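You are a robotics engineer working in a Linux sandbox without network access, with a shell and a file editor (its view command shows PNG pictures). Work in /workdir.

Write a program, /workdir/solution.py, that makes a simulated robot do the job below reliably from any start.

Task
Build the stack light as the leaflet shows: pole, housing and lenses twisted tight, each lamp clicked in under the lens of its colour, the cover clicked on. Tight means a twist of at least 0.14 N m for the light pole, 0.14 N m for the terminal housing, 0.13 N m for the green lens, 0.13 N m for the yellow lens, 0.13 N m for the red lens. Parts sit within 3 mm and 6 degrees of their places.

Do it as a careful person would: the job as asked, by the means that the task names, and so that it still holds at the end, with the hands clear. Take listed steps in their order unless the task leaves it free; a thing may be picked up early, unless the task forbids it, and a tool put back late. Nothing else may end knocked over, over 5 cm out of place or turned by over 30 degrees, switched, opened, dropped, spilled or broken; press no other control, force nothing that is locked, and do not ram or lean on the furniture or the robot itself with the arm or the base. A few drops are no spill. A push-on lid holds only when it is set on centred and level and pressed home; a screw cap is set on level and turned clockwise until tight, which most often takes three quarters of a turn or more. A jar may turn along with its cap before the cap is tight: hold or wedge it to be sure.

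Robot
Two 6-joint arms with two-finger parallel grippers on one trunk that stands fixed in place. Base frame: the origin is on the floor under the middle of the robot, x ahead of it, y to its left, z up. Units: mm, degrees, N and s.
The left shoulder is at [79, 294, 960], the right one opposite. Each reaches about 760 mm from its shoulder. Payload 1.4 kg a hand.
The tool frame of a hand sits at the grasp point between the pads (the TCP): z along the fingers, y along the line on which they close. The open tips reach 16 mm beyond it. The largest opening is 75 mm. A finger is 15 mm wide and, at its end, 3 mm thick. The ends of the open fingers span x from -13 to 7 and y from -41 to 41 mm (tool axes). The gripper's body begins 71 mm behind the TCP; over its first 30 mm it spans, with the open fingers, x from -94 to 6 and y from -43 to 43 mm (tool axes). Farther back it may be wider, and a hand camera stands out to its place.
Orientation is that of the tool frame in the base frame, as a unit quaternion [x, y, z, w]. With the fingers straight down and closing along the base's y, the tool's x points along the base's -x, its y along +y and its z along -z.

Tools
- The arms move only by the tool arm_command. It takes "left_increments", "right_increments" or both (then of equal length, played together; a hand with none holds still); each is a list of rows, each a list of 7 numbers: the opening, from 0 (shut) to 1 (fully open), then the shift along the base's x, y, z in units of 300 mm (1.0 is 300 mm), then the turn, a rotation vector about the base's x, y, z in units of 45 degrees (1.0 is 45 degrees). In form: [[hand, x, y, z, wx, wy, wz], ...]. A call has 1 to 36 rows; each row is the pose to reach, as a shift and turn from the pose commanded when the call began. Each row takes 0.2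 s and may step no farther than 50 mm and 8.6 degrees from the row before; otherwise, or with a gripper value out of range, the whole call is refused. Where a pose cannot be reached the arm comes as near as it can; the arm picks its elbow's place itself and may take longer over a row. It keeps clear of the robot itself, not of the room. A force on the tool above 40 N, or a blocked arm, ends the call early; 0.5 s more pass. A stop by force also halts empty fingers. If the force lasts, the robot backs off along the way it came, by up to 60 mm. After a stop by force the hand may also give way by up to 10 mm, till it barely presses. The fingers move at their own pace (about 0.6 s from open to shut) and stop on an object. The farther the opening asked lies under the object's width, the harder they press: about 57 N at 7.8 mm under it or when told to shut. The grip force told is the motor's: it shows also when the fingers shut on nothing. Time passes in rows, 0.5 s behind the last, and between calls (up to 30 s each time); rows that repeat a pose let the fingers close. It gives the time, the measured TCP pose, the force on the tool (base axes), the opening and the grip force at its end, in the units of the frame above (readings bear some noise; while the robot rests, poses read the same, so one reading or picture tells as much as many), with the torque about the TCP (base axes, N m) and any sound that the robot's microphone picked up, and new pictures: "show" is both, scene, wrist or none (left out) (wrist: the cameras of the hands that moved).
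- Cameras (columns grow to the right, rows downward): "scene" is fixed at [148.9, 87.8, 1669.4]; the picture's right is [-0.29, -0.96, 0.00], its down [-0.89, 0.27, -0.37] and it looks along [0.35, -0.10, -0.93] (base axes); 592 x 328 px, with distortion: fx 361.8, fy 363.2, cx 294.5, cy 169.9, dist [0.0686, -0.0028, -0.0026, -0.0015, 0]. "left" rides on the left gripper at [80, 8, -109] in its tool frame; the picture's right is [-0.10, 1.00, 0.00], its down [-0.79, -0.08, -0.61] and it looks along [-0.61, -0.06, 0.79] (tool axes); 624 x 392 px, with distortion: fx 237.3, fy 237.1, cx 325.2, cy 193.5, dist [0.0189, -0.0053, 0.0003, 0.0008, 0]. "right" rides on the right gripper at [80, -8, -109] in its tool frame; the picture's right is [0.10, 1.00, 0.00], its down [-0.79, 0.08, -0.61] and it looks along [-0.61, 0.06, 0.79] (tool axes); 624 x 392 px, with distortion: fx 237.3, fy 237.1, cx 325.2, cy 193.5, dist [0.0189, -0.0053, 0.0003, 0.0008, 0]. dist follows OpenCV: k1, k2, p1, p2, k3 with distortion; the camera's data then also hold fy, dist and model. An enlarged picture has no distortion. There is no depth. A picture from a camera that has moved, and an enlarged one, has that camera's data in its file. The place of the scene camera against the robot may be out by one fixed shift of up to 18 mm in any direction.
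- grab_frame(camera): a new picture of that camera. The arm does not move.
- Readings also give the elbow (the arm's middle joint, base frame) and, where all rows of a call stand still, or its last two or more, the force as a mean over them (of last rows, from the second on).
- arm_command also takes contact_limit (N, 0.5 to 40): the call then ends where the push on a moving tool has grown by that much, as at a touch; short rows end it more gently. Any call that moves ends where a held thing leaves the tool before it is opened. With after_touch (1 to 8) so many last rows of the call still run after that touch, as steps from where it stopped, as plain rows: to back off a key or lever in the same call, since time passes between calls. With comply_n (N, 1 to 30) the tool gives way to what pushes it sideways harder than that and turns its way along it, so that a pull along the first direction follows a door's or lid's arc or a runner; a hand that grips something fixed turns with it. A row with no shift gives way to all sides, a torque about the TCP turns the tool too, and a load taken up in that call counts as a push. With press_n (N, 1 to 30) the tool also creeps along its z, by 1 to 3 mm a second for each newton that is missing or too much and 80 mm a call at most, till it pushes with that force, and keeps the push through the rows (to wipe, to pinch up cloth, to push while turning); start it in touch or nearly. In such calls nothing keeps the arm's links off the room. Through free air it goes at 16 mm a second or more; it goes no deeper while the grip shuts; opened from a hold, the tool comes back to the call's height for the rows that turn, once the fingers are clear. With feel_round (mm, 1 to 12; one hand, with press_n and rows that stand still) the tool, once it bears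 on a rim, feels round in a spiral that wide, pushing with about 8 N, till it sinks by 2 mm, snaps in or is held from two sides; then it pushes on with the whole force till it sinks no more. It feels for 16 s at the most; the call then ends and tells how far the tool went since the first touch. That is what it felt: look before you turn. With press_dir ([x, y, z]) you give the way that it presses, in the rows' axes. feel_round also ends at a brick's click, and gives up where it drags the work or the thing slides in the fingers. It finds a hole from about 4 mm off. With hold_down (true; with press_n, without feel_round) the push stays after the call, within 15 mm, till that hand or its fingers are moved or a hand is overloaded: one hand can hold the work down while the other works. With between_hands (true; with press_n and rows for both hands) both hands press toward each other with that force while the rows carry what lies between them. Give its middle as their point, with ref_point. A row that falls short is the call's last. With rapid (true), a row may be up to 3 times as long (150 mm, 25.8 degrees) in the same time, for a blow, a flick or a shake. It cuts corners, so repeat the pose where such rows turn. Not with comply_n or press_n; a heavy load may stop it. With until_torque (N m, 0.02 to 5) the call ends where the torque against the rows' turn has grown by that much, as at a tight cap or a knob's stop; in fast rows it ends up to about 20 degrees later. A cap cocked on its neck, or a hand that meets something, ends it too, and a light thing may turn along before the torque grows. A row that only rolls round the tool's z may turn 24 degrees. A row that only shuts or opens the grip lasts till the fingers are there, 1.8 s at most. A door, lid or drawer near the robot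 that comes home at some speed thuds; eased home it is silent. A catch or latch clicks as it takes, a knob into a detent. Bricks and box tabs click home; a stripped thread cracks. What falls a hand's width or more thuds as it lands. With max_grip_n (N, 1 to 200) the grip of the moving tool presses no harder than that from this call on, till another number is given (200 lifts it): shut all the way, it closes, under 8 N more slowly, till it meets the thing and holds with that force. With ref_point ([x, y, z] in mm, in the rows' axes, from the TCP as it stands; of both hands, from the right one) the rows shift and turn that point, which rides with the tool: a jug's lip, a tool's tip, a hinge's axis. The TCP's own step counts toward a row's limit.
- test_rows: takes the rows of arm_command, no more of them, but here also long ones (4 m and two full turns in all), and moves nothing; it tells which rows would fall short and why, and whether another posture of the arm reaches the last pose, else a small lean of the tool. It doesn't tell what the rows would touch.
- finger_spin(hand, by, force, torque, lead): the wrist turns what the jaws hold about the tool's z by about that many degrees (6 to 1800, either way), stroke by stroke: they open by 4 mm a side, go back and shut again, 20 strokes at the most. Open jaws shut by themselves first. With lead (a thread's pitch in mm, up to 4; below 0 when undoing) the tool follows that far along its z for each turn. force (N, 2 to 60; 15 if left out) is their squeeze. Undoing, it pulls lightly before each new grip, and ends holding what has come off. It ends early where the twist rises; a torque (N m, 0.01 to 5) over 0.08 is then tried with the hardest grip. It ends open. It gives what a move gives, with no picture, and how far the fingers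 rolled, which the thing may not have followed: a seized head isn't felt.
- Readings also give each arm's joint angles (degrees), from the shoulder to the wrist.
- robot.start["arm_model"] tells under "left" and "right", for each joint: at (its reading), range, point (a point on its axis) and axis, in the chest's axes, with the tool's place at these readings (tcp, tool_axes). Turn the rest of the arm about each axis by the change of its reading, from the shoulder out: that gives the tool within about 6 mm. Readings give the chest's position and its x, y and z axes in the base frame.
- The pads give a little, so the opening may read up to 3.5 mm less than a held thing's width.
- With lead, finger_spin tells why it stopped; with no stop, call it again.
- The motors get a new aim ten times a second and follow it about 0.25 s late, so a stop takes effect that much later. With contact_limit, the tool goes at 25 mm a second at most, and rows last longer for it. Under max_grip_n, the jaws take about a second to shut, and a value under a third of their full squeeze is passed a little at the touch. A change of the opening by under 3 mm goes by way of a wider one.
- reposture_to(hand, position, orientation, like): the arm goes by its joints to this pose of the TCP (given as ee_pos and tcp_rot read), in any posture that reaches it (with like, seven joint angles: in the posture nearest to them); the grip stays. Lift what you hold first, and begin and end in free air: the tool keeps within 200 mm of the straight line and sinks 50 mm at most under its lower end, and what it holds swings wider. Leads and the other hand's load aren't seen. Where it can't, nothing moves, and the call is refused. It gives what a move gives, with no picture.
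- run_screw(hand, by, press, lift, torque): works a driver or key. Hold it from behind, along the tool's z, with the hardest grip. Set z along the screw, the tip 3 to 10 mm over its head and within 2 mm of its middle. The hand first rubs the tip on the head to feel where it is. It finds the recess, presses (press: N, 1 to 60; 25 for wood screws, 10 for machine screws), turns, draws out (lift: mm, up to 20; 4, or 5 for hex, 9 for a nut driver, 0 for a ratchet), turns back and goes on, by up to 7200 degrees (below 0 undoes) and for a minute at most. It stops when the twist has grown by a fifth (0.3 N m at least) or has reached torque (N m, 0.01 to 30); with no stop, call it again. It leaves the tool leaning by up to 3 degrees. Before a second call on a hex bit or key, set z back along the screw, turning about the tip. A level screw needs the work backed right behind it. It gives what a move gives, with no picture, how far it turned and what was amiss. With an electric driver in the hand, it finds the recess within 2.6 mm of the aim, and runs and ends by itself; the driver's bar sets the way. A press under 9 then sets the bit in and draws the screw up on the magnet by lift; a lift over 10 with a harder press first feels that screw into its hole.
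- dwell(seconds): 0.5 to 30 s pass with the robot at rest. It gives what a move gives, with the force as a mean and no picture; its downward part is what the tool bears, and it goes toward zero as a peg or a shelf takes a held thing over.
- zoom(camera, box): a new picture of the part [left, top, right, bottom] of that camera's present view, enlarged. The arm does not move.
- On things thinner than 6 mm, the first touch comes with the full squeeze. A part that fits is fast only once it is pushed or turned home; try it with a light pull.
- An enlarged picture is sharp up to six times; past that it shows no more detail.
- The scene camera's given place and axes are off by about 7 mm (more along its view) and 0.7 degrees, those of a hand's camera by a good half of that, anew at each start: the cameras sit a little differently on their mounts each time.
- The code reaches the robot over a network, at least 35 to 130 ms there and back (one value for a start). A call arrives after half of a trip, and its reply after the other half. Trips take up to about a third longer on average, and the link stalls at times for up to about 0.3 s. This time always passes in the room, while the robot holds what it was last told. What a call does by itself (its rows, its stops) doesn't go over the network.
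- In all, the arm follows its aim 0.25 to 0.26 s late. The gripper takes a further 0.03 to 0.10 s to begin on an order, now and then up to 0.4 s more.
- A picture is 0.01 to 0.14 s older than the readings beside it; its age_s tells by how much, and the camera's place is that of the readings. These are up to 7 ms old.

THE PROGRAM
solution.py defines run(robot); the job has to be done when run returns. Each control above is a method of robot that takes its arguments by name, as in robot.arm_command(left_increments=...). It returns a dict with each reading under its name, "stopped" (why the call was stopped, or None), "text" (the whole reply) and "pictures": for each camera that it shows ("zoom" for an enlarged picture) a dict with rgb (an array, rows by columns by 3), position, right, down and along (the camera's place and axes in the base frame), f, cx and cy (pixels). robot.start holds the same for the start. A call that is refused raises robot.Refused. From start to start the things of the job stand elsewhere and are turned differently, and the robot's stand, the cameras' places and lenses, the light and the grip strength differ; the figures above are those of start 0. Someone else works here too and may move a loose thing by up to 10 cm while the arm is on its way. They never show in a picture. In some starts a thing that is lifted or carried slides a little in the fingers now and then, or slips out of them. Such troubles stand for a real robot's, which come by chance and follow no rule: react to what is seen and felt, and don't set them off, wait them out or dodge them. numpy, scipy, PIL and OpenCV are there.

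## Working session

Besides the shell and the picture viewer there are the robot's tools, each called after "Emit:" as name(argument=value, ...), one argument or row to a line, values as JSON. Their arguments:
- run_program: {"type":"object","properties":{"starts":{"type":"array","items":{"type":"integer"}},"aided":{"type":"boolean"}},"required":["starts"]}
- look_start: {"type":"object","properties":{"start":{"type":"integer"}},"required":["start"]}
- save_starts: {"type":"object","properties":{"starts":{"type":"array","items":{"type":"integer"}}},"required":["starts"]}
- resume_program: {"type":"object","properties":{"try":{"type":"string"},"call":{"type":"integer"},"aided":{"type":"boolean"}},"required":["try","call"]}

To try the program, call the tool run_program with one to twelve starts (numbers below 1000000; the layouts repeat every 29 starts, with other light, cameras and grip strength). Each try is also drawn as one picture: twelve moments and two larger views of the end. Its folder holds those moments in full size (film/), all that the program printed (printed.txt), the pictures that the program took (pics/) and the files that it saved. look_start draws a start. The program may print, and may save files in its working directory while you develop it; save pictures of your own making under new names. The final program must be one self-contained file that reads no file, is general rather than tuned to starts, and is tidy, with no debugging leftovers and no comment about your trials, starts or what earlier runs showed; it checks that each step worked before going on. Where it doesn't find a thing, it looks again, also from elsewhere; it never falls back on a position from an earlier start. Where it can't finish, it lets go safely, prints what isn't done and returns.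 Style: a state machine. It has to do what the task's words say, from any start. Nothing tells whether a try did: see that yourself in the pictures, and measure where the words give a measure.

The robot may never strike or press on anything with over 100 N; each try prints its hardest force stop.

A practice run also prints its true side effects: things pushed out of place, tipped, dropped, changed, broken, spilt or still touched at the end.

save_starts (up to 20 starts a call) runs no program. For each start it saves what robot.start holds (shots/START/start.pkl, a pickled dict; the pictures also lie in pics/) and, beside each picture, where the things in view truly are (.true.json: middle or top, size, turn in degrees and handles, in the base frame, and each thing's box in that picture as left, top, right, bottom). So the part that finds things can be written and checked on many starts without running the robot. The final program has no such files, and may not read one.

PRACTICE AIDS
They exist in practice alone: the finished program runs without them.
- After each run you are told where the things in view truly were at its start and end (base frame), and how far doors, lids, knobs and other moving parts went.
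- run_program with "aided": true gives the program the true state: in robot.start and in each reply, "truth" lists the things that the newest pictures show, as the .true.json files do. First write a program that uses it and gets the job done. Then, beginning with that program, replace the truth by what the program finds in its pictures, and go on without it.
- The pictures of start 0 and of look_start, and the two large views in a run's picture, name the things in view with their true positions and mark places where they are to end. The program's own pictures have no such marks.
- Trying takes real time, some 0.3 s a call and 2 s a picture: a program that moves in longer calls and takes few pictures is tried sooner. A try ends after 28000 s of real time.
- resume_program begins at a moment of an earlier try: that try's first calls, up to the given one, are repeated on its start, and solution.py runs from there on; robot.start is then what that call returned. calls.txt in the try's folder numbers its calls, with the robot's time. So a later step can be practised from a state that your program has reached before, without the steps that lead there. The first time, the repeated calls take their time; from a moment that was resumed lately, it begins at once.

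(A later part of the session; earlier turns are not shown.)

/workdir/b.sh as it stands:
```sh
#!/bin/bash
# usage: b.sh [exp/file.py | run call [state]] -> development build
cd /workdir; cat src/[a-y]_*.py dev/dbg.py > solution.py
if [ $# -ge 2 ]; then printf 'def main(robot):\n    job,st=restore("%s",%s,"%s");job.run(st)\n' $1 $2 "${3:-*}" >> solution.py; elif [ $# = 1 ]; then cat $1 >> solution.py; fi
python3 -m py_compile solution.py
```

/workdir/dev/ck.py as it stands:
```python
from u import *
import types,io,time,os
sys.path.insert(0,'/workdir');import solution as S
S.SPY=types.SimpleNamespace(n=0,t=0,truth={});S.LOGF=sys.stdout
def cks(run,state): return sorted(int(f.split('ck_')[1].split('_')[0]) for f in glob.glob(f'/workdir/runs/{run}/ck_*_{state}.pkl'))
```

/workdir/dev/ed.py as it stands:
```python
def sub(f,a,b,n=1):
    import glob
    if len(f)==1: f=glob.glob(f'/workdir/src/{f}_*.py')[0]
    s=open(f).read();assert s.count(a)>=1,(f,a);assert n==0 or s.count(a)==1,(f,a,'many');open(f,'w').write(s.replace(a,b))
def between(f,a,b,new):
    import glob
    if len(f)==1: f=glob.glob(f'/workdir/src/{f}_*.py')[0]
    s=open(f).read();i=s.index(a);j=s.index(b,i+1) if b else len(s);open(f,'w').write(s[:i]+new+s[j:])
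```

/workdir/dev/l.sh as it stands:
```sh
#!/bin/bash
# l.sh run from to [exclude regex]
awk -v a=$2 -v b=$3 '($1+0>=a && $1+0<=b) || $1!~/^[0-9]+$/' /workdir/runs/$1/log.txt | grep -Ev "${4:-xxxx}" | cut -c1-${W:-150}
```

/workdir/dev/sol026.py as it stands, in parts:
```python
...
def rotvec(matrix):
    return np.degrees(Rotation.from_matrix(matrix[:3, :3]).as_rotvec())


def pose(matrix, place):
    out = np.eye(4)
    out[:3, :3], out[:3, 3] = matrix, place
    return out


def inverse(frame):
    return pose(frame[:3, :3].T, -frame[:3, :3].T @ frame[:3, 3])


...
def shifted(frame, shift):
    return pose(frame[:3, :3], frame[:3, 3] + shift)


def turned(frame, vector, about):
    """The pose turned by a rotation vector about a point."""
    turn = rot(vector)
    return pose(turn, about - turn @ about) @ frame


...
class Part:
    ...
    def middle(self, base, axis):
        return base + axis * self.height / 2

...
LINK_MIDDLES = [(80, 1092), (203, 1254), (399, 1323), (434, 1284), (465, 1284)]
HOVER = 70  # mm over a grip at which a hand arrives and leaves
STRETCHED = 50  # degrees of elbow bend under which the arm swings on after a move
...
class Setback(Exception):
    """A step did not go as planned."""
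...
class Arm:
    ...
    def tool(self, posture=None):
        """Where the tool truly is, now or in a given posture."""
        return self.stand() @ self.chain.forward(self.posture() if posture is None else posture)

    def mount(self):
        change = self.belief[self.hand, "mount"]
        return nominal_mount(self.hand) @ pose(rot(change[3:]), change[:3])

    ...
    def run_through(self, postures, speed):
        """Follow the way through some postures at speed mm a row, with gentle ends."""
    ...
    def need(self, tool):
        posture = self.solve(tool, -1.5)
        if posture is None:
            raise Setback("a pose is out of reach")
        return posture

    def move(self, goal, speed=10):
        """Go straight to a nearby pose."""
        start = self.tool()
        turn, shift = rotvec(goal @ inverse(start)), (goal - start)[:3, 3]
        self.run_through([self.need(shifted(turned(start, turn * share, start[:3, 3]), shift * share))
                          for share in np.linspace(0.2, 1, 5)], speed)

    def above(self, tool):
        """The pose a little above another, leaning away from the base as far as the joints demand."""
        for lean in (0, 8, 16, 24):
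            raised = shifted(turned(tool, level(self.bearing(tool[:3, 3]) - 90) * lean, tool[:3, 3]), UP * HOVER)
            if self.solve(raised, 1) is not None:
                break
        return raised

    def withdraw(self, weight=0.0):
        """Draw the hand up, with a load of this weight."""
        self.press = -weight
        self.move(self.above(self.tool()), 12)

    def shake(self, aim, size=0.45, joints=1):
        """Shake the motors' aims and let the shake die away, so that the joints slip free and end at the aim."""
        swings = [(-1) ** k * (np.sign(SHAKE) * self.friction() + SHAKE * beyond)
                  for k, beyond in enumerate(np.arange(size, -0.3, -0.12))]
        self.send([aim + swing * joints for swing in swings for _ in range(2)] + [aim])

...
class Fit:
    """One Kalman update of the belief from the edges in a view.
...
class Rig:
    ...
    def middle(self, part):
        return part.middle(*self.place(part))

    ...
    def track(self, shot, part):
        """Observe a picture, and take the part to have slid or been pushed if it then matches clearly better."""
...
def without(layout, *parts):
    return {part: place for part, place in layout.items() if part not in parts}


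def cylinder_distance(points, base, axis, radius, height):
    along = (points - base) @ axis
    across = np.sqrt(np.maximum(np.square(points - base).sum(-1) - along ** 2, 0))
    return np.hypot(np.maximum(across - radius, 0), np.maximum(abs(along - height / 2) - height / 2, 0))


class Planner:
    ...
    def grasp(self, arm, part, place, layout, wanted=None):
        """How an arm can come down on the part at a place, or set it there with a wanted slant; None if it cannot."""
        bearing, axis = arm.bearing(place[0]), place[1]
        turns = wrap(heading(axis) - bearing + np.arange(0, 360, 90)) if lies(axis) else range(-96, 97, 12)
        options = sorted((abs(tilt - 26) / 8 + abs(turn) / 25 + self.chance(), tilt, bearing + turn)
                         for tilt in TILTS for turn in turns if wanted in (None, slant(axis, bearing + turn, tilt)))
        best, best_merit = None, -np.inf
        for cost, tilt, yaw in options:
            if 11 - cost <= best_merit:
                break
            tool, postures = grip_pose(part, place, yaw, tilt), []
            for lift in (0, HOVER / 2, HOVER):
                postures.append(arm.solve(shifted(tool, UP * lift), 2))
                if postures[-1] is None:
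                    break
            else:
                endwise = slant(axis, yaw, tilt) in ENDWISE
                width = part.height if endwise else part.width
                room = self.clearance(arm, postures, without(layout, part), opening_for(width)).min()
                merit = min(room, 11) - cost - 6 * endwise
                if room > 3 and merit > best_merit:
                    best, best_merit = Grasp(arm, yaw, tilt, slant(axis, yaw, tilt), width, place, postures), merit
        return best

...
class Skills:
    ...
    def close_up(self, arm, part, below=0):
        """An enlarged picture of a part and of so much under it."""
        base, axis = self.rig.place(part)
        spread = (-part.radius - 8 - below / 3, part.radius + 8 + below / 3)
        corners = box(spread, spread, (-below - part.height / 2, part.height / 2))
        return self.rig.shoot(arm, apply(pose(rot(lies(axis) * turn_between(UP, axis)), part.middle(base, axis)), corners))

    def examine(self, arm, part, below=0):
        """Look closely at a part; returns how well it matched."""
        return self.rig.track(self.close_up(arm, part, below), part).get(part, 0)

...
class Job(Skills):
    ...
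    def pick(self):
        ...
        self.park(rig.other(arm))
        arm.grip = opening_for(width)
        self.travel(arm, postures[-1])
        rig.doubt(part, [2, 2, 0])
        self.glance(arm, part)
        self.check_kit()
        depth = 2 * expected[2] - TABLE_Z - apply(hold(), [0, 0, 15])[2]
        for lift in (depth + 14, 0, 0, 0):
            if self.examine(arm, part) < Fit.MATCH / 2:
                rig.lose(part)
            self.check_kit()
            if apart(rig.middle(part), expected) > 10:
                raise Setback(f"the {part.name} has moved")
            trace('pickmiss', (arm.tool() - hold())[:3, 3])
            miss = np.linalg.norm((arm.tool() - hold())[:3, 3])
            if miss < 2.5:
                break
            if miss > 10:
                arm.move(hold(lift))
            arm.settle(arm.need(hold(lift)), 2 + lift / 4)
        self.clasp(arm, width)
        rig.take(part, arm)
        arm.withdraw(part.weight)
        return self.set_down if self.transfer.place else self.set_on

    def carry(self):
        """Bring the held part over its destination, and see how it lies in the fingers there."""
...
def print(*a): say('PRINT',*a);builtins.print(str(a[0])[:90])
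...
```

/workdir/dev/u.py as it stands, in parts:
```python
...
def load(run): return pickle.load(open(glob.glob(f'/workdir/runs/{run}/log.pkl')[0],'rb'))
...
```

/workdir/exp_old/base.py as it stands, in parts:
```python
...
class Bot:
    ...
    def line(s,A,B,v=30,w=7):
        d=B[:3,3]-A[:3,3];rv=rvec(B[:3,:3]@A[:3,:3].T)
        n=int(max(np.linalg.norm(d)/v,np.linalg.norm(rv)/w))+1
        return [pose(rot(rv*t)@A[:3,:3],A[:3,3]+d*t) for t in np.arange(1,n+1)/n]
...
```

```bash
cd /workdir/dev && cat > t26.py <<'E'
from u import *
from scipy.spatial.transform import Rotation as R
for d in sorted(glob.glob('/workdir/runs/02[26]*')):
    run=d.split('/')[-1];L=load(run);out=[]
    for h in('left','right'):
        c=np.array(L[0][2][h+'_ee_pos']);q=R.from_quat(L[0][2][h+'_tcp_rot'])
        for n,(name,k,r) in L.items():
            if name=='reposture_to' and k['hand']==h: c=np.array(k['position']);q=R.from_quat(k['orientation'])
            if h+'_increments' in k:
                rows=np.array(k[h+'_increments']);i=int(r['stopped'].split()[3])-1 if r['stopped'] else -1
                c=c+rows[i,1:4]*300;q=R.from_rotvec(np.radians(rows[i,4:]*45))*q
                out.append((round(np.linalg.norm(c-r[h+'_ee_pos'])),round(np.degrees((q*R.from_quat(r[h+'_tcp_rot']).inv()).magnitude())),n,(f'B{i+1}/{len(rows)}' if 'blocked' in r['stopped'] else 'x') if r['stopped'] else ''))
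    out=[o for o in sorted(out)[::-1] if o[3]!='x'];print(run,*(out[:3]+[o for o in out[3:] if o[3]]))
E
python3 t26.py
```

```text
022_start0 (28, 5, 301, '') (27, 5, 549, '') (27, 5, 431, '')
022_start1 (41, 6, 41, '') (38, 6, 42, '') (28, 5, 48, '')
022_start2 (50, 7, 39, '') (46, 7, 40, '') (32, 6, 291, '')
022_start3 (86, 12, 43, 'B3/3') (86, 12, 41, 'B3/3') (62, 9, 68, '')
022_start4 (38, 6, 43, '') (38, 6, 42, '') (29, 6, 44, '')
022_start5 (36, 6, 54, '') (36, 6, 53, '') (29, 5, 60, '')
022_start6 (48, 7, 77, '') (45, 7, 78, '') (25, 5, 441, '')
022_start7 (112, 2, 144, '') (112, 2, 69, '') (111, 2, 97, '')
022_start8 (38, 6, 68, '') (34, 6, 69, '') (30, 6, 73, '')
022_start9 (27, 5, 388, '') (27, 5, 285, '') (27, 5, 268, '')
026_start11 (43, 7, 40, '') (29, 5, 46, '') (28, 5, 483, '')
026_start12 (45, 7, 41, '') (27, 5, 42, '') (25, 5, 47, '')
026_start13 (43, 7, 66, '') (29, 6, 67, '') (29, 5, 334, '')
026_start15 (47, 7, 41, '') (31, 5, 47, '') (30, 5, 246, '')
026_start16 (38, 6, 40, '') (30, 6, 41, '') (27, 5, 44, '')
026_start17 (44, 7, 40, '') (27, 5, 41, '') (25, 5, 443, '')
026_start19 (97, 15, 83, 'B11/11') (67, 10, 85, '') (46, 8, 92, '')
026_start22 (29, 5, 476, '') (29, 5, 315, '') (29, 5, 266, '')
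026_start23 (70, 10, 40, '') (35, 7, 42, '') (33, 6, 47, '')
026_start24 (45, 7, 77, '') (36, 7, 78, '') (32, 6, 81, '')
026_start26 (40, 6, 39, '') (28, 5, 40, '') (26, 5, 405, '')
026_start27 (111, 16, 43, 'B12/12') (55, 10, 47, '') (53, 9, 52, '')
```

```bash
cd /workdir/dev && python3 - <<'E'
from ed import *
between('c','    def move(self','    def above(self','''    def line(self, goal):
        """The postures on the straight way to a nearby pose."""
        start = self.tool()
        turn, shift = rotvec(goal @ inverse(start)), (goal - start)[:3, 3]
        return [self.need(shifted(turned(start, turn * share, start[:3, 3]), shift * share))
                for share in np.linspace(0.2, 1, 5)]

    def move(self, goal, speed=10):
        self.run_through(self.line(goal), speed)

''')
between('c','    def withdraw(self','    def shake(self','''    def withdraw(self, weight=0.0):
        """Draw the hand up, with a load of this weight; a heavy one ends hanging under the wrist, to ease it."""
        self.press = -weight
        way = self.line(self.above(self.tool()))
        tilt = 180 - way[-1][1:4].sum()
        if weight > HEAVY and tilt > 35:
            way.append(way[-1] + (tilt - 30) * TUCK)
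        self.run_through(way, 12)

''')
sub('c',"HOVER = 70 ","HEAVY, TUCK = 3, np.array([0, -0.7, 0, 1.7, 0, 0])\nHOVER = 70 ")
sub('g','''                merit = min(room, 11) - cost - 6 * endwise
''','''                sight = np.linspace((tool @ arm.mount())[:3, 3], part.middle(*place), 20)
                hidden = any(cylinder_distance(sight, *at, other.radius, other.height).min() < 1
                             for other, at in without(layout, part).items())
                merit = min(room, 11) - cost - 6 * endwise - 2.5 * (hidden and wanted is None)
''')
sub('h','''    def examine(self, arm, part, below=0):
        """Look closely at a part; returns how well it matched."""
        return self.rig.track(self.close_up(arm, part, below), part).get(part, 0)''','''    def examine(self, arm, part, below=0, hidden=0):
        """Look closely at a part; returns how well it matched, or hidden if it is out of sight."""
        return self.rig.track(self.close_up(arm, part, below), part).get(part, hidden)''')
sub('h','if self.examine(arm, part) < Fit.MATCH / 2:','if self.examine(arm, part, hidden=1) < Fit.MATCH / 2:')
sub('h','''        arm.withdraw(part.weight)
        return''','''        arm.withdraw(part.weight)
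        if arm.opening < width - 5:
            raise Setback(f"the {part.name} slipped out of the fingers")
        return''')
E
cd ..; ./b.sh; cd dev; python3 t23.py 026 | cut -c1-170; W=200 ./l.sh 026_start27 236 256 settle;  W=200 ./l.sh 026_start11 596 606 settle
```

```text
start11 [375. 195.] 4s Fl25v Pl41(l0,210) Hl25(l0,210) gl41 Gr54v Gl25(l0,210) yr25v yl25 Yr41(l0,210) rl25 Rl25(l0,210) Cl25
start12 [345. 300.] 3s Fl25v Pl25(l0,210) Hl25(l0,210) gl25 Gr41v Gl25(l0,210) yr25v yl25 Yl25(l0,210) rl25 Rl41(l0,210) Cl25
start13 [330. 105.] 6s Gl25v Fl25v Pl25(l0,210) Hl25(l0,210) gl25 Gl25(l0,210) yl41 Yl25(l0,210) rr25v rl25 Rl41(l0,210) Cl25
start15 [390. 390.] 4s Fl25v Pl25(l0,210) Hl25(l0,210) gl25 Gr25v Gl25(l0,210) yr41v yl25 Yl25(l0,210) rl25 Rr41v Rl25(l0,210) Cl25
start16 [360. 240.] 4s Fl25v Pl0(l0,210) Hl25(l0,210) gl25 Gr59v Gl25(l0,210) yr25v yl25 Yl25(l0,210) rr33v rl25 Rl25(l0,210) Cl16
start17 [300. 135.] 6s Fl25v Pl33(l0,210) Hl25(l0,210) gr25v gl25 Gl41(l0,210) yl16 Yl16(l0,210) rl25 Rl25(l0,210) Cl25
start19 [300. 120.] 2s Fl25v Pl25(l0,210) Hl25(l0,210) gl25 Gr25v Gl25(l0,210) yl33 Yl25(l0,210) rl33 Rl25(l0,210) Cl25
start22 [298.  71.] 6s Pl25(l0,210) Hl25(l0,210) gl54v gl25 Gr41(l0,210) yl25 Yl25(l0,210) rl33 Rl25(l0,210) Cl25
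start23 [390. 360.] 3s Fl41v Pl25(l0,210) Hl25(l0,210) gl25 Gr48v Gl25(l0,210) yl25 Yl25(l0,210) rl25 Rl25(l0,210) Cl25
start24 [360. 255.] 2s Fl25v Pl25(l0,210) Hl25(l0,210) gl25 Gl33(l0,210) yl25 Yl25(l0,210) rl25 Rl41(l0,210) Cl25
start26 [300. 120.] 4s Fl25v Pl41(l0,210) Hl25(l0,210) gl25 Gl33(l0,210) yr48v yl25 Yl25(l0,210) rl25 Rl48v Rl25(l0,210) Cl25
start27 [345. 375.] 6s Fl48v Pl25(l0,210) Hl25(l0,210) gl25 Gl41(l0,210) yr25v yl25 Yl25(l0,210) rl25 Rl25(l0,210) Cr0v Cl25
237 496s obs left x1.0 F1.00 P0.96 H1.00 Y0.90 r1.00 R0.99
238 496s obs left x2.7 H0.96
238 496s inhand [10.34 -0.24 25.13 -0.43 -0.   -0.9 ]
241 504s obs right x1.0 F1.00 P0.96 H0.97
243 507s obs left x1.7 F1.00 P0.98 H0.28
243 507s obs left x1.7 F1.00 P0.98 H0.96
243 507s JUMP terminal housing 0.28 0.96 [-1.26 -0.    0.76 -0.    0.    0.  ]
244 507s obs right x3.6 F1.00 P0.94 H0.71
244 507s obs right x3.6 F1.00 P0.95 H0.63
244 507s gauge H [ 1.52  0.79 22.54] [ 0.58 -0.27] ([344.0, 378.0, 853.0], 7.0, 1, [342.0, 377.0], -5.0)
247 515s obs left x1.8 F0.99 P0.97 H0.96
248 515s obs right x3.8 F1.00 P0.99 H0.73
248 515s obs right x3.8 F1.00 P0.99 H0.70
248 515s gauge H [ 3.32  1.33 14.79] [-1.3  -0.44] ([345.0, 379.0, 845.0], 7.0, 1, [342.0, 377.0], -5.0)
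248 515s trim [ 0.    1.33  0.    0.08 -0.13  0.  ]
249 518s entered [6.34 0.79]
251 521s obs left x2.0 F0.99 P0.97 H0.96
252 521s obs right x4.2 F1.00 P0.99 H0.66
252 521s obs right x4.2 F1.00 P0.99 H0.53
252 521s gauge H [0.01 0.   5.17] [-0.01  0.07] ([342.0, 377.0, 836.0], 7.0, 0, [342.0, 377.0], -5.0)
255 527s STATE twist H  F5 P5 H5 g4 G6 y6 Y5 r6 R6 C4
597 1215s obs right x1.0 G0.96 y0.77 Y0.79
597 1215s obs right x1.0 G0.96 y0.77 Y0.69
598 1215s obs right x2.6 Y0.57
598 1215s obs right x2.6 Y0.52
598 1215s inhand [18.22  0.06 28.33 -0.7   0.01 -0.74]
600 1222s obs left x1.0 F0.83 P1.00 H1.00 G0.95 y0.73 Y0.94 r1.00 R0.91 C1.00
602 1225s obs left x3.6 G0.96 y0.89 Y0.59 R0.81
602 1225s obs left x3.6 G0.96 y0.88 Y0.98 R0.77
602 1225s JUMP yellow lens 0.59 0.98 [-0.88  0.06 -0.62  0.03 -0.   -0.03]
603 1225s obs right x1.4 H1.00 G0.96 y0.85 Y0.93
603 1225s gauge Y [ 1.74  1.26 21.08] [-1.46 -2.17] ([373.0, 200.0, 938.0], -142.0, 3, [372.0, 199.0], -175.0)
```

Emit:
run_program(
  starts=[19,27,101,102,103,104,105,106,107,108,109,110],
  aided=true,
)

```text
start 19: the program ran to its end; ended at 1474 s after 744 calls; force stops 0; side effects: none; picture: runs/027_start19/film.png
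truly, at the start (base frame, mm): light foot middle [593.0, 49.0, 754.0], turned -55.0 degrees; light pole middle [484.0, 65.0, 769.0], turned -46.0 degrees; terminal housing middle [398.0, -93.0, 760.0], turned -30.0 degrees; green lamp insert middle [380.0, -23.0, 757.0], turned -19.0 degrees; green lens middle [556.0, -144.0, 766.0], turned 147.0 degrees; yellow lamp insert middle [558.0, -37.0, 757.0], turned 81.0 degrees; yellow lens middle [381.0, 181.0, 766.0], turned 151.0 degrees; red lamp insert middle [505.0, -114.0, 757.0], turned -157.0 degrees; red lens middle [439.0, 109.0, 766.0], turned -147.0 degrees; top cover middle [467.0, 0.0, 747.0], turned 130.0 degrees; lamp holder middle [488.0, -184.0, 747.0], turned -45.0 degrees; guard post middle [222.0, 249.0, 755.0], turned -45.0 degrees; guard post middle [169.0, 292.0, 755.0], turned -45.0 degrees; guard post middle [117.0, 336.0, 755.0], turned -45.0 degrees
truly, at the end (base frame, mm): light foot middle [298.0, 117.0, 754.0], turned 167.0 degrees; terminal housing middle [298.0, 117.0, 830.0], turned -112.0 degrees; green lens middle [298.0, 117.0, 871.0], turned 15.0 degrees; yellow lens middle [298.0, 117.0, 917.0], turned 17.0 degrees; red lens middle [298.0, 117.0, 963.0], turned 101.0 degrees; top cover middle [298.0, 117.0, 991.0], turned 130.0 degrees; guard post middle [222.0, 249.0, 755.0], turned -45.0 degrees; guard post middle [169.0, 292.0, 755.0], turned -45.0 degrees; guard post middle [117.0, 336.0, 755.0], turned -45.0 degrees; lamp holder middle [488.0, -184.0, 747.0], turned -45.0 degrees; stack light leaflet middle [646.0, 287.0, 873.0], turned -43.0 degrees
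The stack light is built.

start 27: the program ran to its end; ended at 1689 s after 834 calls; force stops 0; side effects: none; picture: runs/027_start27/film.png
truly, at the start (base frame, mm): light foot middle [634.0, -64.0, 754.0], turned -31.0 degrees; light pole middle [410.0, 87.0, 769.0], turned -14.0 degrees; terminal housing middle [442.0, -14.0, 760.0], turned -44.0 degrees; green lamp insert middle [310.0, 73.0, 757.0], turned 168.0 degrees; green lens middle [548.0, -138.0, 766.0], turned 22.0 degrees; yellow lamp insert middle [470.0, -234.0, 757.0], turned -176.0 degrees; yellow lens middle [346.0, 144.0, 766.0], turned 120.0 degrees; red lamp insert middle [503.0, 116.0, 757.0], turned 94.0 degrees; red lens middle [438.0, 173.0, 766.0], turned -14.0 degrees; top cover middle [246.0, 104.0, 747.0], turned -121.0 degrees; lamp holder middle [417.0, -113.0, 747.0], turned -45.0 degrees; guard post middle [151.0, 319.0, 755.0], turned -45.0 degrees; guard post middle [99.0, 363.0, 755.0], turned -45.0 degrees
truly, at the end (base frame, mm): light foot middle [342.0, 372.0, 754.0], turned -112.0 degrees; green lens middle [342.0, 372.0, 871.0], turned -87.0 degrees; yellow lens middle [342.0, 372.0, 917.0], turned 22.0 degrees; red lens middle [342.0, 372.0, 963.0], turned -85.0 degrees; top cover middle [342.0, 372.0, 991.0], turned -76.0 degrees; lamp holder middle [417.0, -113.0, 747.0], turned -45.0 degrees; stack light leaflet middle [662.0, 214.0, 873.0], turned -39.0 degrees
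set_down (light foot): stopped in row 32 (left hand): the held thing left the tool; the co
The stack light is built.

start 101: the program ran to its end; ended at 1619 s after 802 calls; force stops 0; side effects: none; picture: runs/027_start101/film.png
truly, at the start (base frame, mm): light foot middle [479.0, -92.0, 754.0], turned 30.0 degrees; light pole middle [457.0, 73.0, 769.0], turned 93.0 degrees; terminal housing middle [329.0, 182.0, 760.0], turned 160.0 degrees; green lamp insert middle [530.0, -6.0, 757.0], turned 80.0 degrees; green lens middle [606.0, -3.0, 766.0], turned 156.0 degrees; yellow lamp insert middle [347.0, -24.0, 757.0], turned 105.0 degrees; yellow lens middle [544.0, 187.0, 766.0], turned -131.0 degrees; red lamp insert middle [369.0, 26.0, 757.0], turned -179.0 degrees; red lens middle [482.0, -259.0, 766.0], turned -84.0 degrees; top cover middle [631.0, 116.0, 747.0], turned -86.0 degrees; lamp holder middle [365.0, -125.0, 747.0], turned -90.0 degrees; cross rail middle [330.0, 660.0, 755.0], turned -91.0 degrees; guard post middle [470.0, 505.0, 755.0], turned -90.0 degrees; guard post middle [476.0, 437.0, 755.0], turned -90.0 degrees; guard post middle [482.0, 369.0, 755.0], turned -90.0 degrees; cross rail middle [405.0, 660.0, 755.0], turned -91.0 degrees
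truly, at the end (base frame, mm): light foot middle [343.0, -289.0, 754.0], turned -95.0 degrees; light pole middle [343.0, -289.0, 790.0], turned -49.0 degrees; terminal housing middle [343.0, -289.0, 830.0], turned 7.0 degrees; green lens middle [343.0, -289.0, 871.0], turned -35.0 degrees; yellow lens middle [343.0, -289.0, 917.0], turned 33.0 degrees; red lens middle [343.0, -289.0, 963.0], turned 146.0 degrees; top cover middle [343.0, -289.0, 991.0], turned 162.0 degrees; guard post middle [482.0, 369.0, 755.0], turned -90.0 degrees; guard post middle [476.0, 437.0, 755.0], turned -90.0 degrees; guard post middle [470.0, 505.0, 755.0], turned -90.0 degrees; lamp holder middle [365.0, -125.0, 747.0], turned -90.0 degrees; cross rail middle [330.0, 660.0, 755.0], turned -91.0 degrees; cross rail middle [405.0, 660.0, 755.0], turned -91.0 degrees
pick (red lens): the red lens is gone from its place
The stack light is built.

start 102: the program ran to its end; ended at 1373 s after 697 calls; force stops 0; side effects: none; picture: runs/027_start102/film.png
truly, at the start (base frame, mm): light foot middle [506.0, -36.0, 754.0], turned -96.0 degrees; light pole middle [393.0, 126.0, 769.0], turned -140.0 degrees; terminal housing middle [476.0, 248.0, 760.0], turned -57.0 degrees; green lamp insert middle [428.0, -110.0, 757.0], turned -74.0 degrees; green lens middle [463.0, -261.0, 766.0], turned -48.0 degrees; yellow lamp insert middle [686.0, -291.0, 757.0], turned 172.0 degrees; yellow lens middle [373.0, 7.0, 766.0], turned -128.0 degrees; red lamp insert middle [323.0, 127.0, 757.0], turned -140.0 degrees; red lens middle [668.0, -186.0, 766.0], turned 18.0 degrees; top cover middle [430.0, 174.0, 747.0], turned 61.0 degrees; guard post middle [257.0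, 213.0, 755.0], turned -45.0 degrees; guard post middle [205.0, 257.0, 755.0], turned -45.0 degrees; lamp holder middle [523.0, -219.0, 747.0], turned -45.0 degrees; guard post middle [152.0, 301.0, 755.0], turned -45.0 degrees
truly, at the end (base frame, mm): light foot middle [334.0, -97.0, 754.0], turned 160.0 degrees; light pole middle [334.0, -97.0, 790.0], turned 94.0 degrees; terminal housing middle [334.0, -97.0, 830.0], turned 159.0 degrees; green lens middle [334.0, -97.0, 871.0], turned 179.0 degrees; yellow lens middle [334.0, -97.0, 917.0], turned 96.0 degrees; red lens middle [334.0, -97.0, 963.0], turned -70.0 degrees; top cover middle [334.0, -97.0, 991.0], turned 46.0 degrees; guard post middle [205.0, 257.0, 755.0], turned -45.0 degrees; guard post middle [257.0, 213.0, 755.0], turned -45.0 degrees; guard post middle [152.0, 301.0, 755.0], turned -45.0 degrees; lamp holder middle [523.0, -219.0, 747.0], turned -45.0 degrees; bench guard leaflet middle [215.0, 696.0, 873.0], turned -45.0 degrees
The stack light is built.

start 103: the program ran to its end; ended at 1655 s after 809 calls; force stops 0; side effects: none; picture: runs/027_start103/film.png
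truly, at the start (base frame, mm): light foot middle [420.0, 27.0, 754.0], turned 124.0 degrees; light pole middle [221.0, 76.0, 769.0], turned 171.0 degrees; terminal housing middle [502.0, 96.0, 760.0], turned 63.0 degrees; green lamp insert middle [405.0, -119.0, 757.0], turned 158.0 degrees; green lens middle [751.0, -116.0, 766.0], turned 32.0 degrees; yellow lamp insert middle [592.0, -123.0, 757.0], turned 76.0 degrees; yellow lens middle [315.0, -82.0, 766.0], turned -13.0 degrees; red lamp insert middle [636.0, -110.0, 757.0], turned 33.0 degrees; red lens middle [550.0, -7.0, 766.0], turned -77.0 degrees; top cover middle [314.0, 151.0, 747.0], turned -86.0 degrees; guard post middle [222.0, 249.0, 755.0], turned -45.0 degrees; guard post middle [169.0, 292.0, 755.0], turned -45.0 degrees; lamp holder middle [488.0, -184.0, 747.0], turned -45.0 degrees; stack light leaflet middle [695.0, 212.0, 873.0], turned -52.0 degrees
truly, at the end (base frame, mm): light foot middle [356.0, 230.0, 754.0], turned 49.0 degrees; terminal housing middle [356.0, 230.0, 830.0], turned -18.0 degrees; green lens middle [356.0, 230.0, 871.0], turned -115.0 degrees; yellow lens middle [356.0, 230.0, 917.0], turned -105.0 degrees; red lens middle [356.0, 230.0, 963.0], turned -171.0 degrees; top cover middle [356.0, 230.0, 991.0], turned -141.0 degrees; guard post middle [222.0, 249.0, 755.0], turned -45.0 degrees; guard post middle [169.0, 292.0, 755.0], turned -45.0 degrees; guard post middle [117.0, 336.0, 755.0], turned -45.0 degrees; lamp holder middle [488.0, -184.0, 747.0], turned -45.0 degrees
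The stack light is built.

start 104: the program ran to its end; ended at 1255 s after 657 calls; force stops 0; side effects: none; picture: runs/027_start104/film.png
truly, at the start (base frame, mm): light foot middle [534.0, 46.0, 754.0], turned 135.0 degrees; light pole middle [604.0, 92.0, 769.0], turned -50.0 degrees; terminal housing middle [480.0, 191.0, 760.0], turned -52.0 degrees; green lamp insert middle [446.0, -117.0, 757.0], turned -10.0 degrees; green lens middle [617.0, -8.0, 766.0], turned -37.0 degrees; yellow lamp insert middle [308.0, 45.0, 757.0], turned -94.0 degrees; yellow lens middle [382.0, 174.0, 766.0], turned 87.0 degrees; red lamp insert middle [479.0, 102.0, 757.0], turned -68.0 degrees; red lens middle [570.0, 176.0, 766.0], turned 54.0 degrees; top cover middle [339.0, 328.0, 747.0], turned 152.0 degrees; guard post middle [257.0, 355.0, 755.0], turned -45.0 degrees; guard post middle [205.0, 398.0, 755.0], turned -45.0 degrees; lamp holder middle [523.0, -78.0, 747.0], turned -45.0 degrees; stack light leaflet middle [695.0, 344.0, 873.0], turned -34.0 degrees
truly, at the end (base frame, mm): light foot middle [294.0, 132.0, 754.0], turned 7.0 degrees; light pole middle [294.0, 132.0, 790.0], turned 162.0 degrees; terminal housing middle [294.0, 132.0, 830.0], turned -165.0 degrees; green lens middle [294.0, 132.0, 871.0], turned 152.0 degrees; yellow lens middle [294.0, 132.0, 917.0], turned -76.0 degrees; red lens middle [294.0, 132.0, 963.0], turned -82.0 degrees; top cover middle [294.0, 132.0, 991.0], turned 111.0 degrees; guard post middle [257.0, 355.0, 755.0], turned -45.0 degrees; stack light leaflet middle [695.0, 344.0, 873.0], turned -34.0 degrees
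The stack light is built.

start 105: the program ran to its end; ended at 1582 s after 779 calls; force stops 0; side effects: none; picture: runs/027_start105/film.png
truly, at the start (base frame, mm): light foot middle [472.0, 106.0, 754.0], turned -8.0 degrees; light pole middle [375.0, -152.0, 769.0], turned -82.0 degrees; terminal housing middle [292.0, 61.0, 760.0], turned -130.0 degrees; green lamp insert middle [606.0, -17.0, 757.0], turned -11.0 degrees; green lens middle [401.0, 8.0, 766.0], turned -136.0 degrees; yellow lamp insert middle [542.0, -105.0, 757.0], turned 35.0 degrees; yellow lens middle [456.0, -63.0, 766.0], turned -131.0 degrees; red lamp insert middle [637.0, 7.0, 757.0], turned 19.0 degrees; red lens middle [530.0, 1.0, 766.0], turned 49.0 degrees; top cover middle [387.0, 200.0, 747.0], turned -160.0 degrees; stack light leaflet middle [543.0, 304.0, 873.0], turned -47.0 degrees; guard post middle [186.0, 284.0, 755.0], turned -45.0 degrees; guard post middle [134.0, 328.0, 755.0], turned -45.0 degrees; lamp holder middle [453.0, -149.0, 747.0], turned -45.0 degrees
truly, at the end (base frame, mm): light foot middle [313.0, -82.0, 754.0], turned -121.0 degrees; light pole middle [313.0, -82.0, 790.0], turned -174.0 degrees; terminal housing middle [313.0, -82.0, 830.0], turned 116.0 degrees; green lens middle [313.0, -82.0, 871.0], turned 81.0 degrees; yellow lens middle [313.0, -82.0, 917.0], turned 99.0 degrees; red lens middle [313.0, -82.0, 963.0], turned -60.0 degrees; top cover middle [313.0, -82.0, 991.0], turned -176.0 degrees; stack light leaflet middle [543.0, 304.0, 873.0], turned -47.0 degrees; guard post middle [186.0, 284.0, 755.0], turned -45.0 degrees; guard post middle [134.0, 328.0, 755.0], turned -45.0 degrees; lamp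 holder middle [453.0, -149.0, 747.0], turned -45.0 degrees
The stack light is built.

start 106: the program ran to its end; ended at 1430 s after 718 calls; force stops 0; side effects: none; picture: runs/027_start106/film.png
truly, at the start (base frame, mm): light foot middle [593.0, 49.0, 754.0], turned -55.0 degrees; light pole middle [484.0, 65.0, 769.0], turned -46.0 degrees; terminal housing middle [398.0, -93.0, 760.0], turned -30.0 degrees; green lamp insert middle [380.0, -23.0, 757.0], turned -19.0 degrees; green lens middle [556.0, -144.0, 766.0], turned 147.0 degrees; yellow lamp insert middle [558.0, -37.0, 757.0], turned 81.0 degrees; yellow lens middle [381.0, 181.0, 766.0], turned 151.0 degrees; red lamp insert middle [505.0, -114.0, 757.0], turned -157.0 degrees; red lens middle [439.0, 109.0, 766.0], turned -147.0 degrees; top cover middle [467.0, 0.0, 747.0], turned 130.0 degrees; guard post middle [222.0, 249.0, 755.0], turned -45.0 degrees; guard post middle [169.0, 292.0, 755.0], turned -45.0 degrees; guard post middle [117.0, 336.0, 755.0], turned -45.0 degrees; stack light leaflet middle [646.0, 287.0, 873.0], turned -43.0 degrees; lamp holder middle [488.0, -184.0, 747.0], turned -45.0 degrees
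truly, at the end (base frame, mm): light foot middle [295.0, 120.0, 754.0], turned 165.0 degrees; light pole middle [295.0, 120.0, 790.0], turned 179.0 degrees; terminal housing middle [295.0, 120.0, 830.0], turned -113.0 degrees; green lens middle [295.0, 120.0, 871.0], turned 14.0 degrees; yellow lens middle [295.0, 120.0, 917.0], turned 18.0 degrees; red lens middle [295.0, 120.0, 963.0], turned 100.0 degrees; top cover middle [295.0, 120.0, 991.0], turned 129.0 degrees; guard post middle [222.0, 249.0, 755.0], turned -45.0 degrees; guard post middle [169.0, 292.0, 755.0], turned -45.0 degrees; guard post middle [117.0, 336.0, 755.0], turned -45.0 degrees; lamp holder middle [488.0, -184.0, 747.0], turned -45.0 degrees; stack light leaflet middle [646.0, 287.0, 873.0], turned -43.0 degrees
The stack light is built.

start 107: the program ran to its end; ended at 1663 s after 821 calls; force stops 0; side effects: none; picture: runs/027_start107/film.png
truly, at the start (base frame, mm): light foot middle [533.0, 51.0, 754.0], turned -132.0 degrees; light pole middle [398.0, 199.0, 769.0], turned 8.0 degrees; terminal housing middle [559.0, 186.0, 760.0], turned -153.0 degrees; green lamp insert middle [677.0, -92.0, 757.0], turned -158.0 degrees; green lens middle [441.0, -249.0, 766.0], turned 169.0 degrees; yellow lamp insert middle [604.0, -62.0, 757.0], turned 145.0 degrees; yellow lens middle [540.0, 294.0, 766.0], turned 13.0 degrees; red lamp insert middle [524.0, -125.0, 757.0], turned -75.0 degrees; red lens middle [688.0, 11.0, 766.0], turned 17.0 degrees; top cover middle [659.0, 180.0, 747.0], turned -102.0 degrees; lamp holder middle [465.0, -125.0, 747.0], turned -90.0 degrees; guard post middle [582.0, 369.0, 755.0], turned -90.0 degrees; guard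 post middle [576.0, 437.0, 755.0], turned -90.0 degrees; guard post middle [570.0, 505.0, 755.0], turned -90.0 degrees
truly, at the end (base frame, mm): light foot middle [430.0, -379.0, 754.0], turned 63.0 degrees; light pole middle [430.0, -379.0, 790.0], turned -177.0 degrees; terminal housing middle [430.0, -379.0, 830.0], turned 34.0 degrees; green lens middle [430.0, -379.0, 871.0], turned -15.0 degrees; yellow lens middle [430.0, -379.0, 917.0], turned 100.0 degrees; red lens middle [430.0, -379.0, 963.0], turned 110.0 degrees; top cover middle [430.0, -379.0, 991.0], turned 159.0 degrees; guard post middle [582.0, 369.0, 755.0], turned -90.0 degrees; guard post middle [576.0, 437.0, 755.0], turned -90.0 degrees; guard post middle [570.0, 505.0, 755.0], turned -90.0 degrees; lamp holder middle [465.0, -125.0, 747.0], turned -90.0 degrees
pick (terminal housing): the terminal housing slipped out of the fingers
The stack light is built.

start 108: the program ran to its end; ended at 595 s after 253 calls; force stops 0; side effects: none; picture: runs/027_start108/film.png
truly, at the start (base frame, mm): light foot middle [699.0, -31.0, 754.0], turned -120.0 degrees; light pole middle [529.0, 92.0, 769.0], turned 35.0 degrees; terminal housing middle [412.0, 233.0, 760.0], turned 129.0 degrees; green lamp insert middle [469.0, 90.0, 757.0], turned -161.0 degrees; green lens middle [314.0, 35.0, 766.0], turned 175.0 degrees; yellow lamp insert middle [517.0, 144.0, 757.0], turned -112.0 degrees; yellow lens middle [362.0, 153.0, 766.0], turned 164.0 degrees; red lamp insert middle [217.0, 118.0, 757.0], turned -175.0 degrees; red lens middle [601.0, 31.0, 766.0], turned 174.0 degrees; top cover middle [413.0, -12.0, 747.0], turned -177.0 degrees; guard post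 middle [222.0, 319.0, 755.0], turned -45.0 degrees; guard post middle [169.0, 363.0, 755.0], turned -45.0 degrees; guard post middle [117.0, 407.0, 755.0], turned -45.0 degrees; stack light leaflet middle [604.0, 373.0, 873.0], turned -53.0 degrees; door middle [263.0, -899.0, 999.0], turned to 0.0 degrees (shut 0.0, open 100.0); lamp holder middle [488.0, -113.0, 747.0], turned -45.0 degrees
truly, at the end (base frame, mm): light foot middle [364.0, 222.0, 754.0], turned 86.0 degrees; light pole middle [364.0, 222.0, 790.0], turned -141.0 degrees; terminal housing middle [425.0, 185.0, 760.0], turned -169.0 degrees; green lamp insert middle [469.0, 90.0, 757.0], turned -161.0 degrees; green lens middle [314.0, 35.0, 766.0], turned 175.0 degrees; yellow lamp insert middle [517.0, 144.0, 757.0], turned -112.0 degrees; yellow lens middle [362.0, 152.0, 766.0], turned 165.0 degrees; red lamp insert middle [217.0, 118.0, 757.0], turned -175.0 degrees; red lens middle [601.0, 31.0, 766.0], turned 174.0 degrees; top cover middle [413.0, -12.0, 747.0], turned -177.0 degrees; guard post middle [222.0, 319.0, 755.0], turned -45.0 degrees; guard post middle [169.0, 363.0, 755.0], turned -45.0 degrees; stack light leaflet middle [604.0, 373.0, 873.0], turned -53.0 degrees; guard post middle [117.0, 407.0, 755.0], turned -45.0 degrees; lamp holder middle [488.0, -113.0, 747.0], turned -45.0 degrees
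truly, parts that move: door turns from 0 (shut) to 100 (open) degrees: 0 at the start, 0 to 0 on the way, 0 at the end
set_down (light foot): stopped in row 25 (right hand): the arm was blocked; the commanded 
twist (light pole): the light pole is not seen at the light
twist (light pole): the light has been moved
twist (light pole): no hand has room to turn it
twist (light pole): no hand has room to turn it
twist (light pole): no hand has room to turn it
twist (light pole): no hand has room to turn it
twist (light pole): no hand has room to turn it
twist (light pole): no hand has room to turn it
twist (light pole): no hand has room to turn it
twist (light pole): no hand has room to turn it
twist (light pole): no hand has room to turn it
twist (light pole): no hand has room to turn it
twist (light pole): no hand has room to turn it
twist (light pole): no hand has room to turn it
twist (light pole): no hand has room to turn it
twist (light pole): no hand has room to turn it
twist (light pole): no hand has room to turn it
twist (light pole): no hand has room to turn it
twist (light pole): no hand has room to turn it
twist (light pole): no hand has room to turn it
twist (light pole): no hand has room to turn it
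twist (light pole): no hand has room to turn it
twist (light pole): no hand has room to turn it
twist (light pole): no hand has room to turn it
Not done: light pole, terminal housing, green lamp, green lens, yellow lamp, yellow lens,

start 109: the program ran to its end; ended at 1753 s after 834 calls; force stops 0; side effects: none; picture: runs/027_start109/film.png
truly, at the start (base frame, mm): light foot middle [297.0, 71.0, 754.0], turned -47.0 degrees; light pole middle [396.0, 265.0, 769.0], turned 151.0 degrees; terminal housing middle [393.0, 166.0, 760.0], turned -118.0 degrees; green lamp insert middle [687.0, 20.0, 757.0], turned 98.0 degrees; green lens middle [655.0, -80.0, 766.0], turned -59.0 degrees; yellow lamp insert middle [307.0, -59.0, 757.0], turned -38.0 degrees; yellow lens middle [434.0, 92.0, 766.0], turned -73.0 degrees; red lamp insert middle [544.0, -37.0, 757.0], turned 42.0 degrees; red lens middle [529.0, 73.0, 766.0], turned -133.0 degrees; top cover middle [307.0, 338.0, 747.0], turned -46.0 degrees; guard post middle [186.0, 355.0, 755.0], turned -45.0 degrees; lamp holder middle [453.0, -78.0, 747.0], turned -45.0 degrees; stack light leaflet middle [579.0, 349.0, 873.0], turned -60.0 degrees; guard post middle [134.0, 398.0, 755.0], turned -45.0 degrees; guard post middle [82.0, 442.0, 755.0], turned -45.0 degrees
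truly, at the end (base frame, mm): light foot middle [295.0, 70.0, 754.0], turned -127.0 degrees; light pole middle [295.0, 70.0, 790.0], turned 22.0 degrees; terminal housing middle [295.0, 70.0, 830.0], turned 152.0 degrees; green lens middle [295.0, 70.0, 871.0], turned -160.0 degrees; yellow lens middle [295.0, 70.0, 917.0], turned 132.0 degrees; red lens middle [295.0, 70.0, 963.0], turned 94.0 degrees; top cover middle [295.0, 70.0, 991.0], turned -134.0 degrees; stack light leaflet middle [579.0, 349.0, 873.0], turned -60.0 degrees; guard post middle [134.0, 398.0, 755.0], turned -45.0 degrees; guard post middle [82.0, 442.0, 755.0], turned -45.0 degrees; lamp holder middle [453.0, -78.0, 747.0], turned -45.0 degrees
pick (green lamp): the green lamp is gone from its place
The stack light is built.

start 110: the program ran to its end; ended at 1569 s after 769 calls; force stops 0; side effects: none; picture: runs/027_start110/film.png
truly, at the start (base frame, mm): light foot middle [579.0, -66.0, 754.0], turned -129.0 degrees; light pole middle [340.0, 111.0, 769.0], turned 157.0 degrees; terminal housing middle [444.0, -23.0, 760.0], turned 69.0 degrees; green lamp insert middle [549.0, 14.0, 757.0], turned 177.0 degrees; green lens middle [711.0, -190.0, 766.0], turned -137.0 degrees; yellow lamp insert middle [318.0, -18.0, 757.0], turned -34.0 degrees; yellow lens middle [420.0, 232.0, 766.0], turned -54.0 degrees; red lamp insert middle [482.0, 180.0, 757.0], turned -29.0 degrees; red lens middle [375.0, -132.0, 766.0], turned -30.0 degrees; top cover middle [268.0, 178.0, 747.0], turned -116.0 degrees; guard post middle [222.0, 249.0, 755.0], turned -45.0 degrees; guard post middle [169.0, 292.0, 755.0], turned -45.0 degrees; lamp holder middle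 [488.0, -184.0, 747.0], turned -45.0 degrees; stack light leaflet middle [735.0, 195.0, 873.0], turned -45.0 degrees
truly, at the end (base frame, mm): light foot middle [389.0, 354.0, 754.0], turned -155.0 degrees; light pole middle [389.0, 354.0, 790.0], turned 93.0 degrees; terminal housing middle [389.0, 354.0, 830.0], turned 26.0 degrees; green lens middle [389.0, 354.0, 871.0], turned 139.0 degrees; yellow lens middle [389.0, 354.0, 917.0], turned -172.0 degrees; red lens middle [389.0, 354.0, 963.0], turned -81.0 degrees; top cover middle [389.0, 354.0, 991.0], turned -40.0 degrees; guard post middle [222.0, 249.0, 755.0], turned -45.0 degrees; lamp holder middle [488.0, -184.0, 747.0], turned -45.0 degrees
The stack light is built.
```

```bash
cd /workdir/dev; cp ../solution.py sol027.py; W=170 ./l.sh 027_start108 30 235 "obs|settle|pickmiss|claim|plan|fetch|recover|trim" | head -50
```

```text
30 56s STATE pick F F right t48>48 [330. 285. 740.   0.   0.   1.] F4 P3 H2 g3 G2 y3 Y2 r2 R3 C2
39 96s JUMP light foot 0.21 0.91 [ 2.86  1.52  0.    0.   -0.   -0.  ]
50 121s clasp 33.3 34.0
52 127s STATE set_down F  F6t15 P3 H2 g2 G1 y2 Y1 r0 R3 C2
53 133s REPLY ['stopped in row 25 (right hand): the arm was blocked; the commanded pose is now the measured one']
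54 134s PRINT set_down (light foot): stopped in row 25 (right hand): the arm was blocked; the commanded pose is now the measured one
55 138s STATE put_back F  F5t16 P3 H2 g2 G1 y2 Y1 r0 R3 C2
55 138s STATE set_down F  F5t16 P3 H2 g2 G1 y2 Y1 r0 R3 C2
58 142s inhand [15.62  0.03 24.69 -0.74  0.   -0.67]
67 164s STATE pick F F left t25>25 [330. 285. 740.   0.   0.   1.] F5 P6 H5 g5 G4 y6 Y5 r4 R6 C5
80 197s clasp 33.0 34.0
81 199s STATE set_down F  F5 P6 H5 g5 G4 y5 Y5 r4 R6 C5
84 207s inhand [11.28  0.   27.85 -0.43 -0.   -0.9 ]
96 231s refit [0.94 0.04 0.01 0.   0.01 0.   0.02 0.   0.   0.05 0.   0.01 0.03 0.03]
96 231s STATE pick P P left t25>25 None F5 P6 H5 g5 G4 y5 Y5 r4 R6 C5
114 280s clasp 23.8 25.0
115 283s STATE set_on P  F5 P8 H5 g5 G4 y6 Y5 r4 R6 C5
118 287s inhand [ 7.83  0.24 30.71 -0.41 -0.01 -0.91]
123 296s gauge P [ 1.46  1.44 22.12] [-0.15 -0.35] ([328.0, 286.0, 811.0], 30.0, 0, [327.0, 284.0], -103.0)
126 301s gauge P [ 4.87  2.4  14.18] [-1.39 -0.37] ([331.0, 287.0, 803.0], 30.0, 1, [327.0, 284.0], -103.0)
132 317s gauge P [ 4.83 -0.2  14.41] [-1.37  0.39] ([331.0, 284.0, 804.0], 30.0, 1, [327.0, 284.0], -103.0)
133 320s entered [5.81 0.93]
136 323s gauge P [0.03 0.05 5.81] [-0.04  0.27] ([326.0, 284.0, 795.0], 29.0, 0, [326.0, 284.0], -103.0)
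139 329s STATE twist P  F6 P6 H5 g5 G4 y6 Y5 r4 R6 C5
145 334s gauge P [0.03 0.01 5.71] [-0.06  0.08] ([326.0, 284.0, 795.0], 29.0, 0, [326.0, 284.0], -103.0)
149 344s gauge P [0.   0.03 5.75] [-0.02  0.04] ([326.0, 284.0, 795.0], 29.0, 0, [326.0, 284.0], -103.0)
154 361s clasp 23.8 25.0
162 377s turn 0.14 [-0.08 -0.05 -0.1  -0.07 -0.07 -0.03 -0.12] [-0.02 -0.05  0.03] [ 0.  -0.4 11.8]
168 392s gauge P [-0.    0.04  4.75] [0.02 0.01] ([326.0, 284.0, 794.0], 179.0, 0, [326.0, 284.0], -103.0)
169 394s clasp 23.8 25.0
177 410s turn 0.13 [-0.12 -0.13 -0.11 -0.11 -0.1  -0.11 -0.12] [-0.14 -0.01  0.04] [-1.7  0.2 12.5]
183 424s gauge P [-0.    0.04  3.76] [ 0.03 -0.01] ([327.0, 284.0, 793.0], -31.0, 0, [327.0, 284.0], -103.0)
184 427s clasp 23.8 25.0
192 442s turn 0.14 [-0.09 -0.1  -0.13 -0.13 -0.13 -0.12 -0.11] [0.01 0.01 0.03] [-1.6  0.4 13.7]
198 456s gauge P [-0.    0.04  2.74] [ 0.03 -0.02] ([327.0, 285.0, 792.0], 119.0, 0, [327.0, 285.0], -104.0)
203 473s clasp 23.8 25.0
211 489s turn 0.11 [-0.1  -0.1  -0.1  -0.07 -0.1  -0.07 -0.11] [-0.01 -0.16  0.05] [-1.8 -1.6 12.4]
217 504s gauge P [-0.01  0.03  1.74] [ 0.04 -0.05] ([327.0, 285.0, 791.0], -92.0, 0, [327.0, 285.0], -104.0)
218 506s clasp 23.8 25.0
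226 522s turn 0.16 [-0.1  -0.15 -0.16 -0.16 -0.12 -0.15 -0.16] [-0.1   0.04  0.02] [ 0.1 -0.3 13.1]
232 536s gauge P [-0.01  0.03  0.78] [ 0.04 -0.06] ([327.0, 285.0, 790.0], 59.0, 0, [327.0, 285.0], -104.0)
233 538s clasp 23.8 25.0
```

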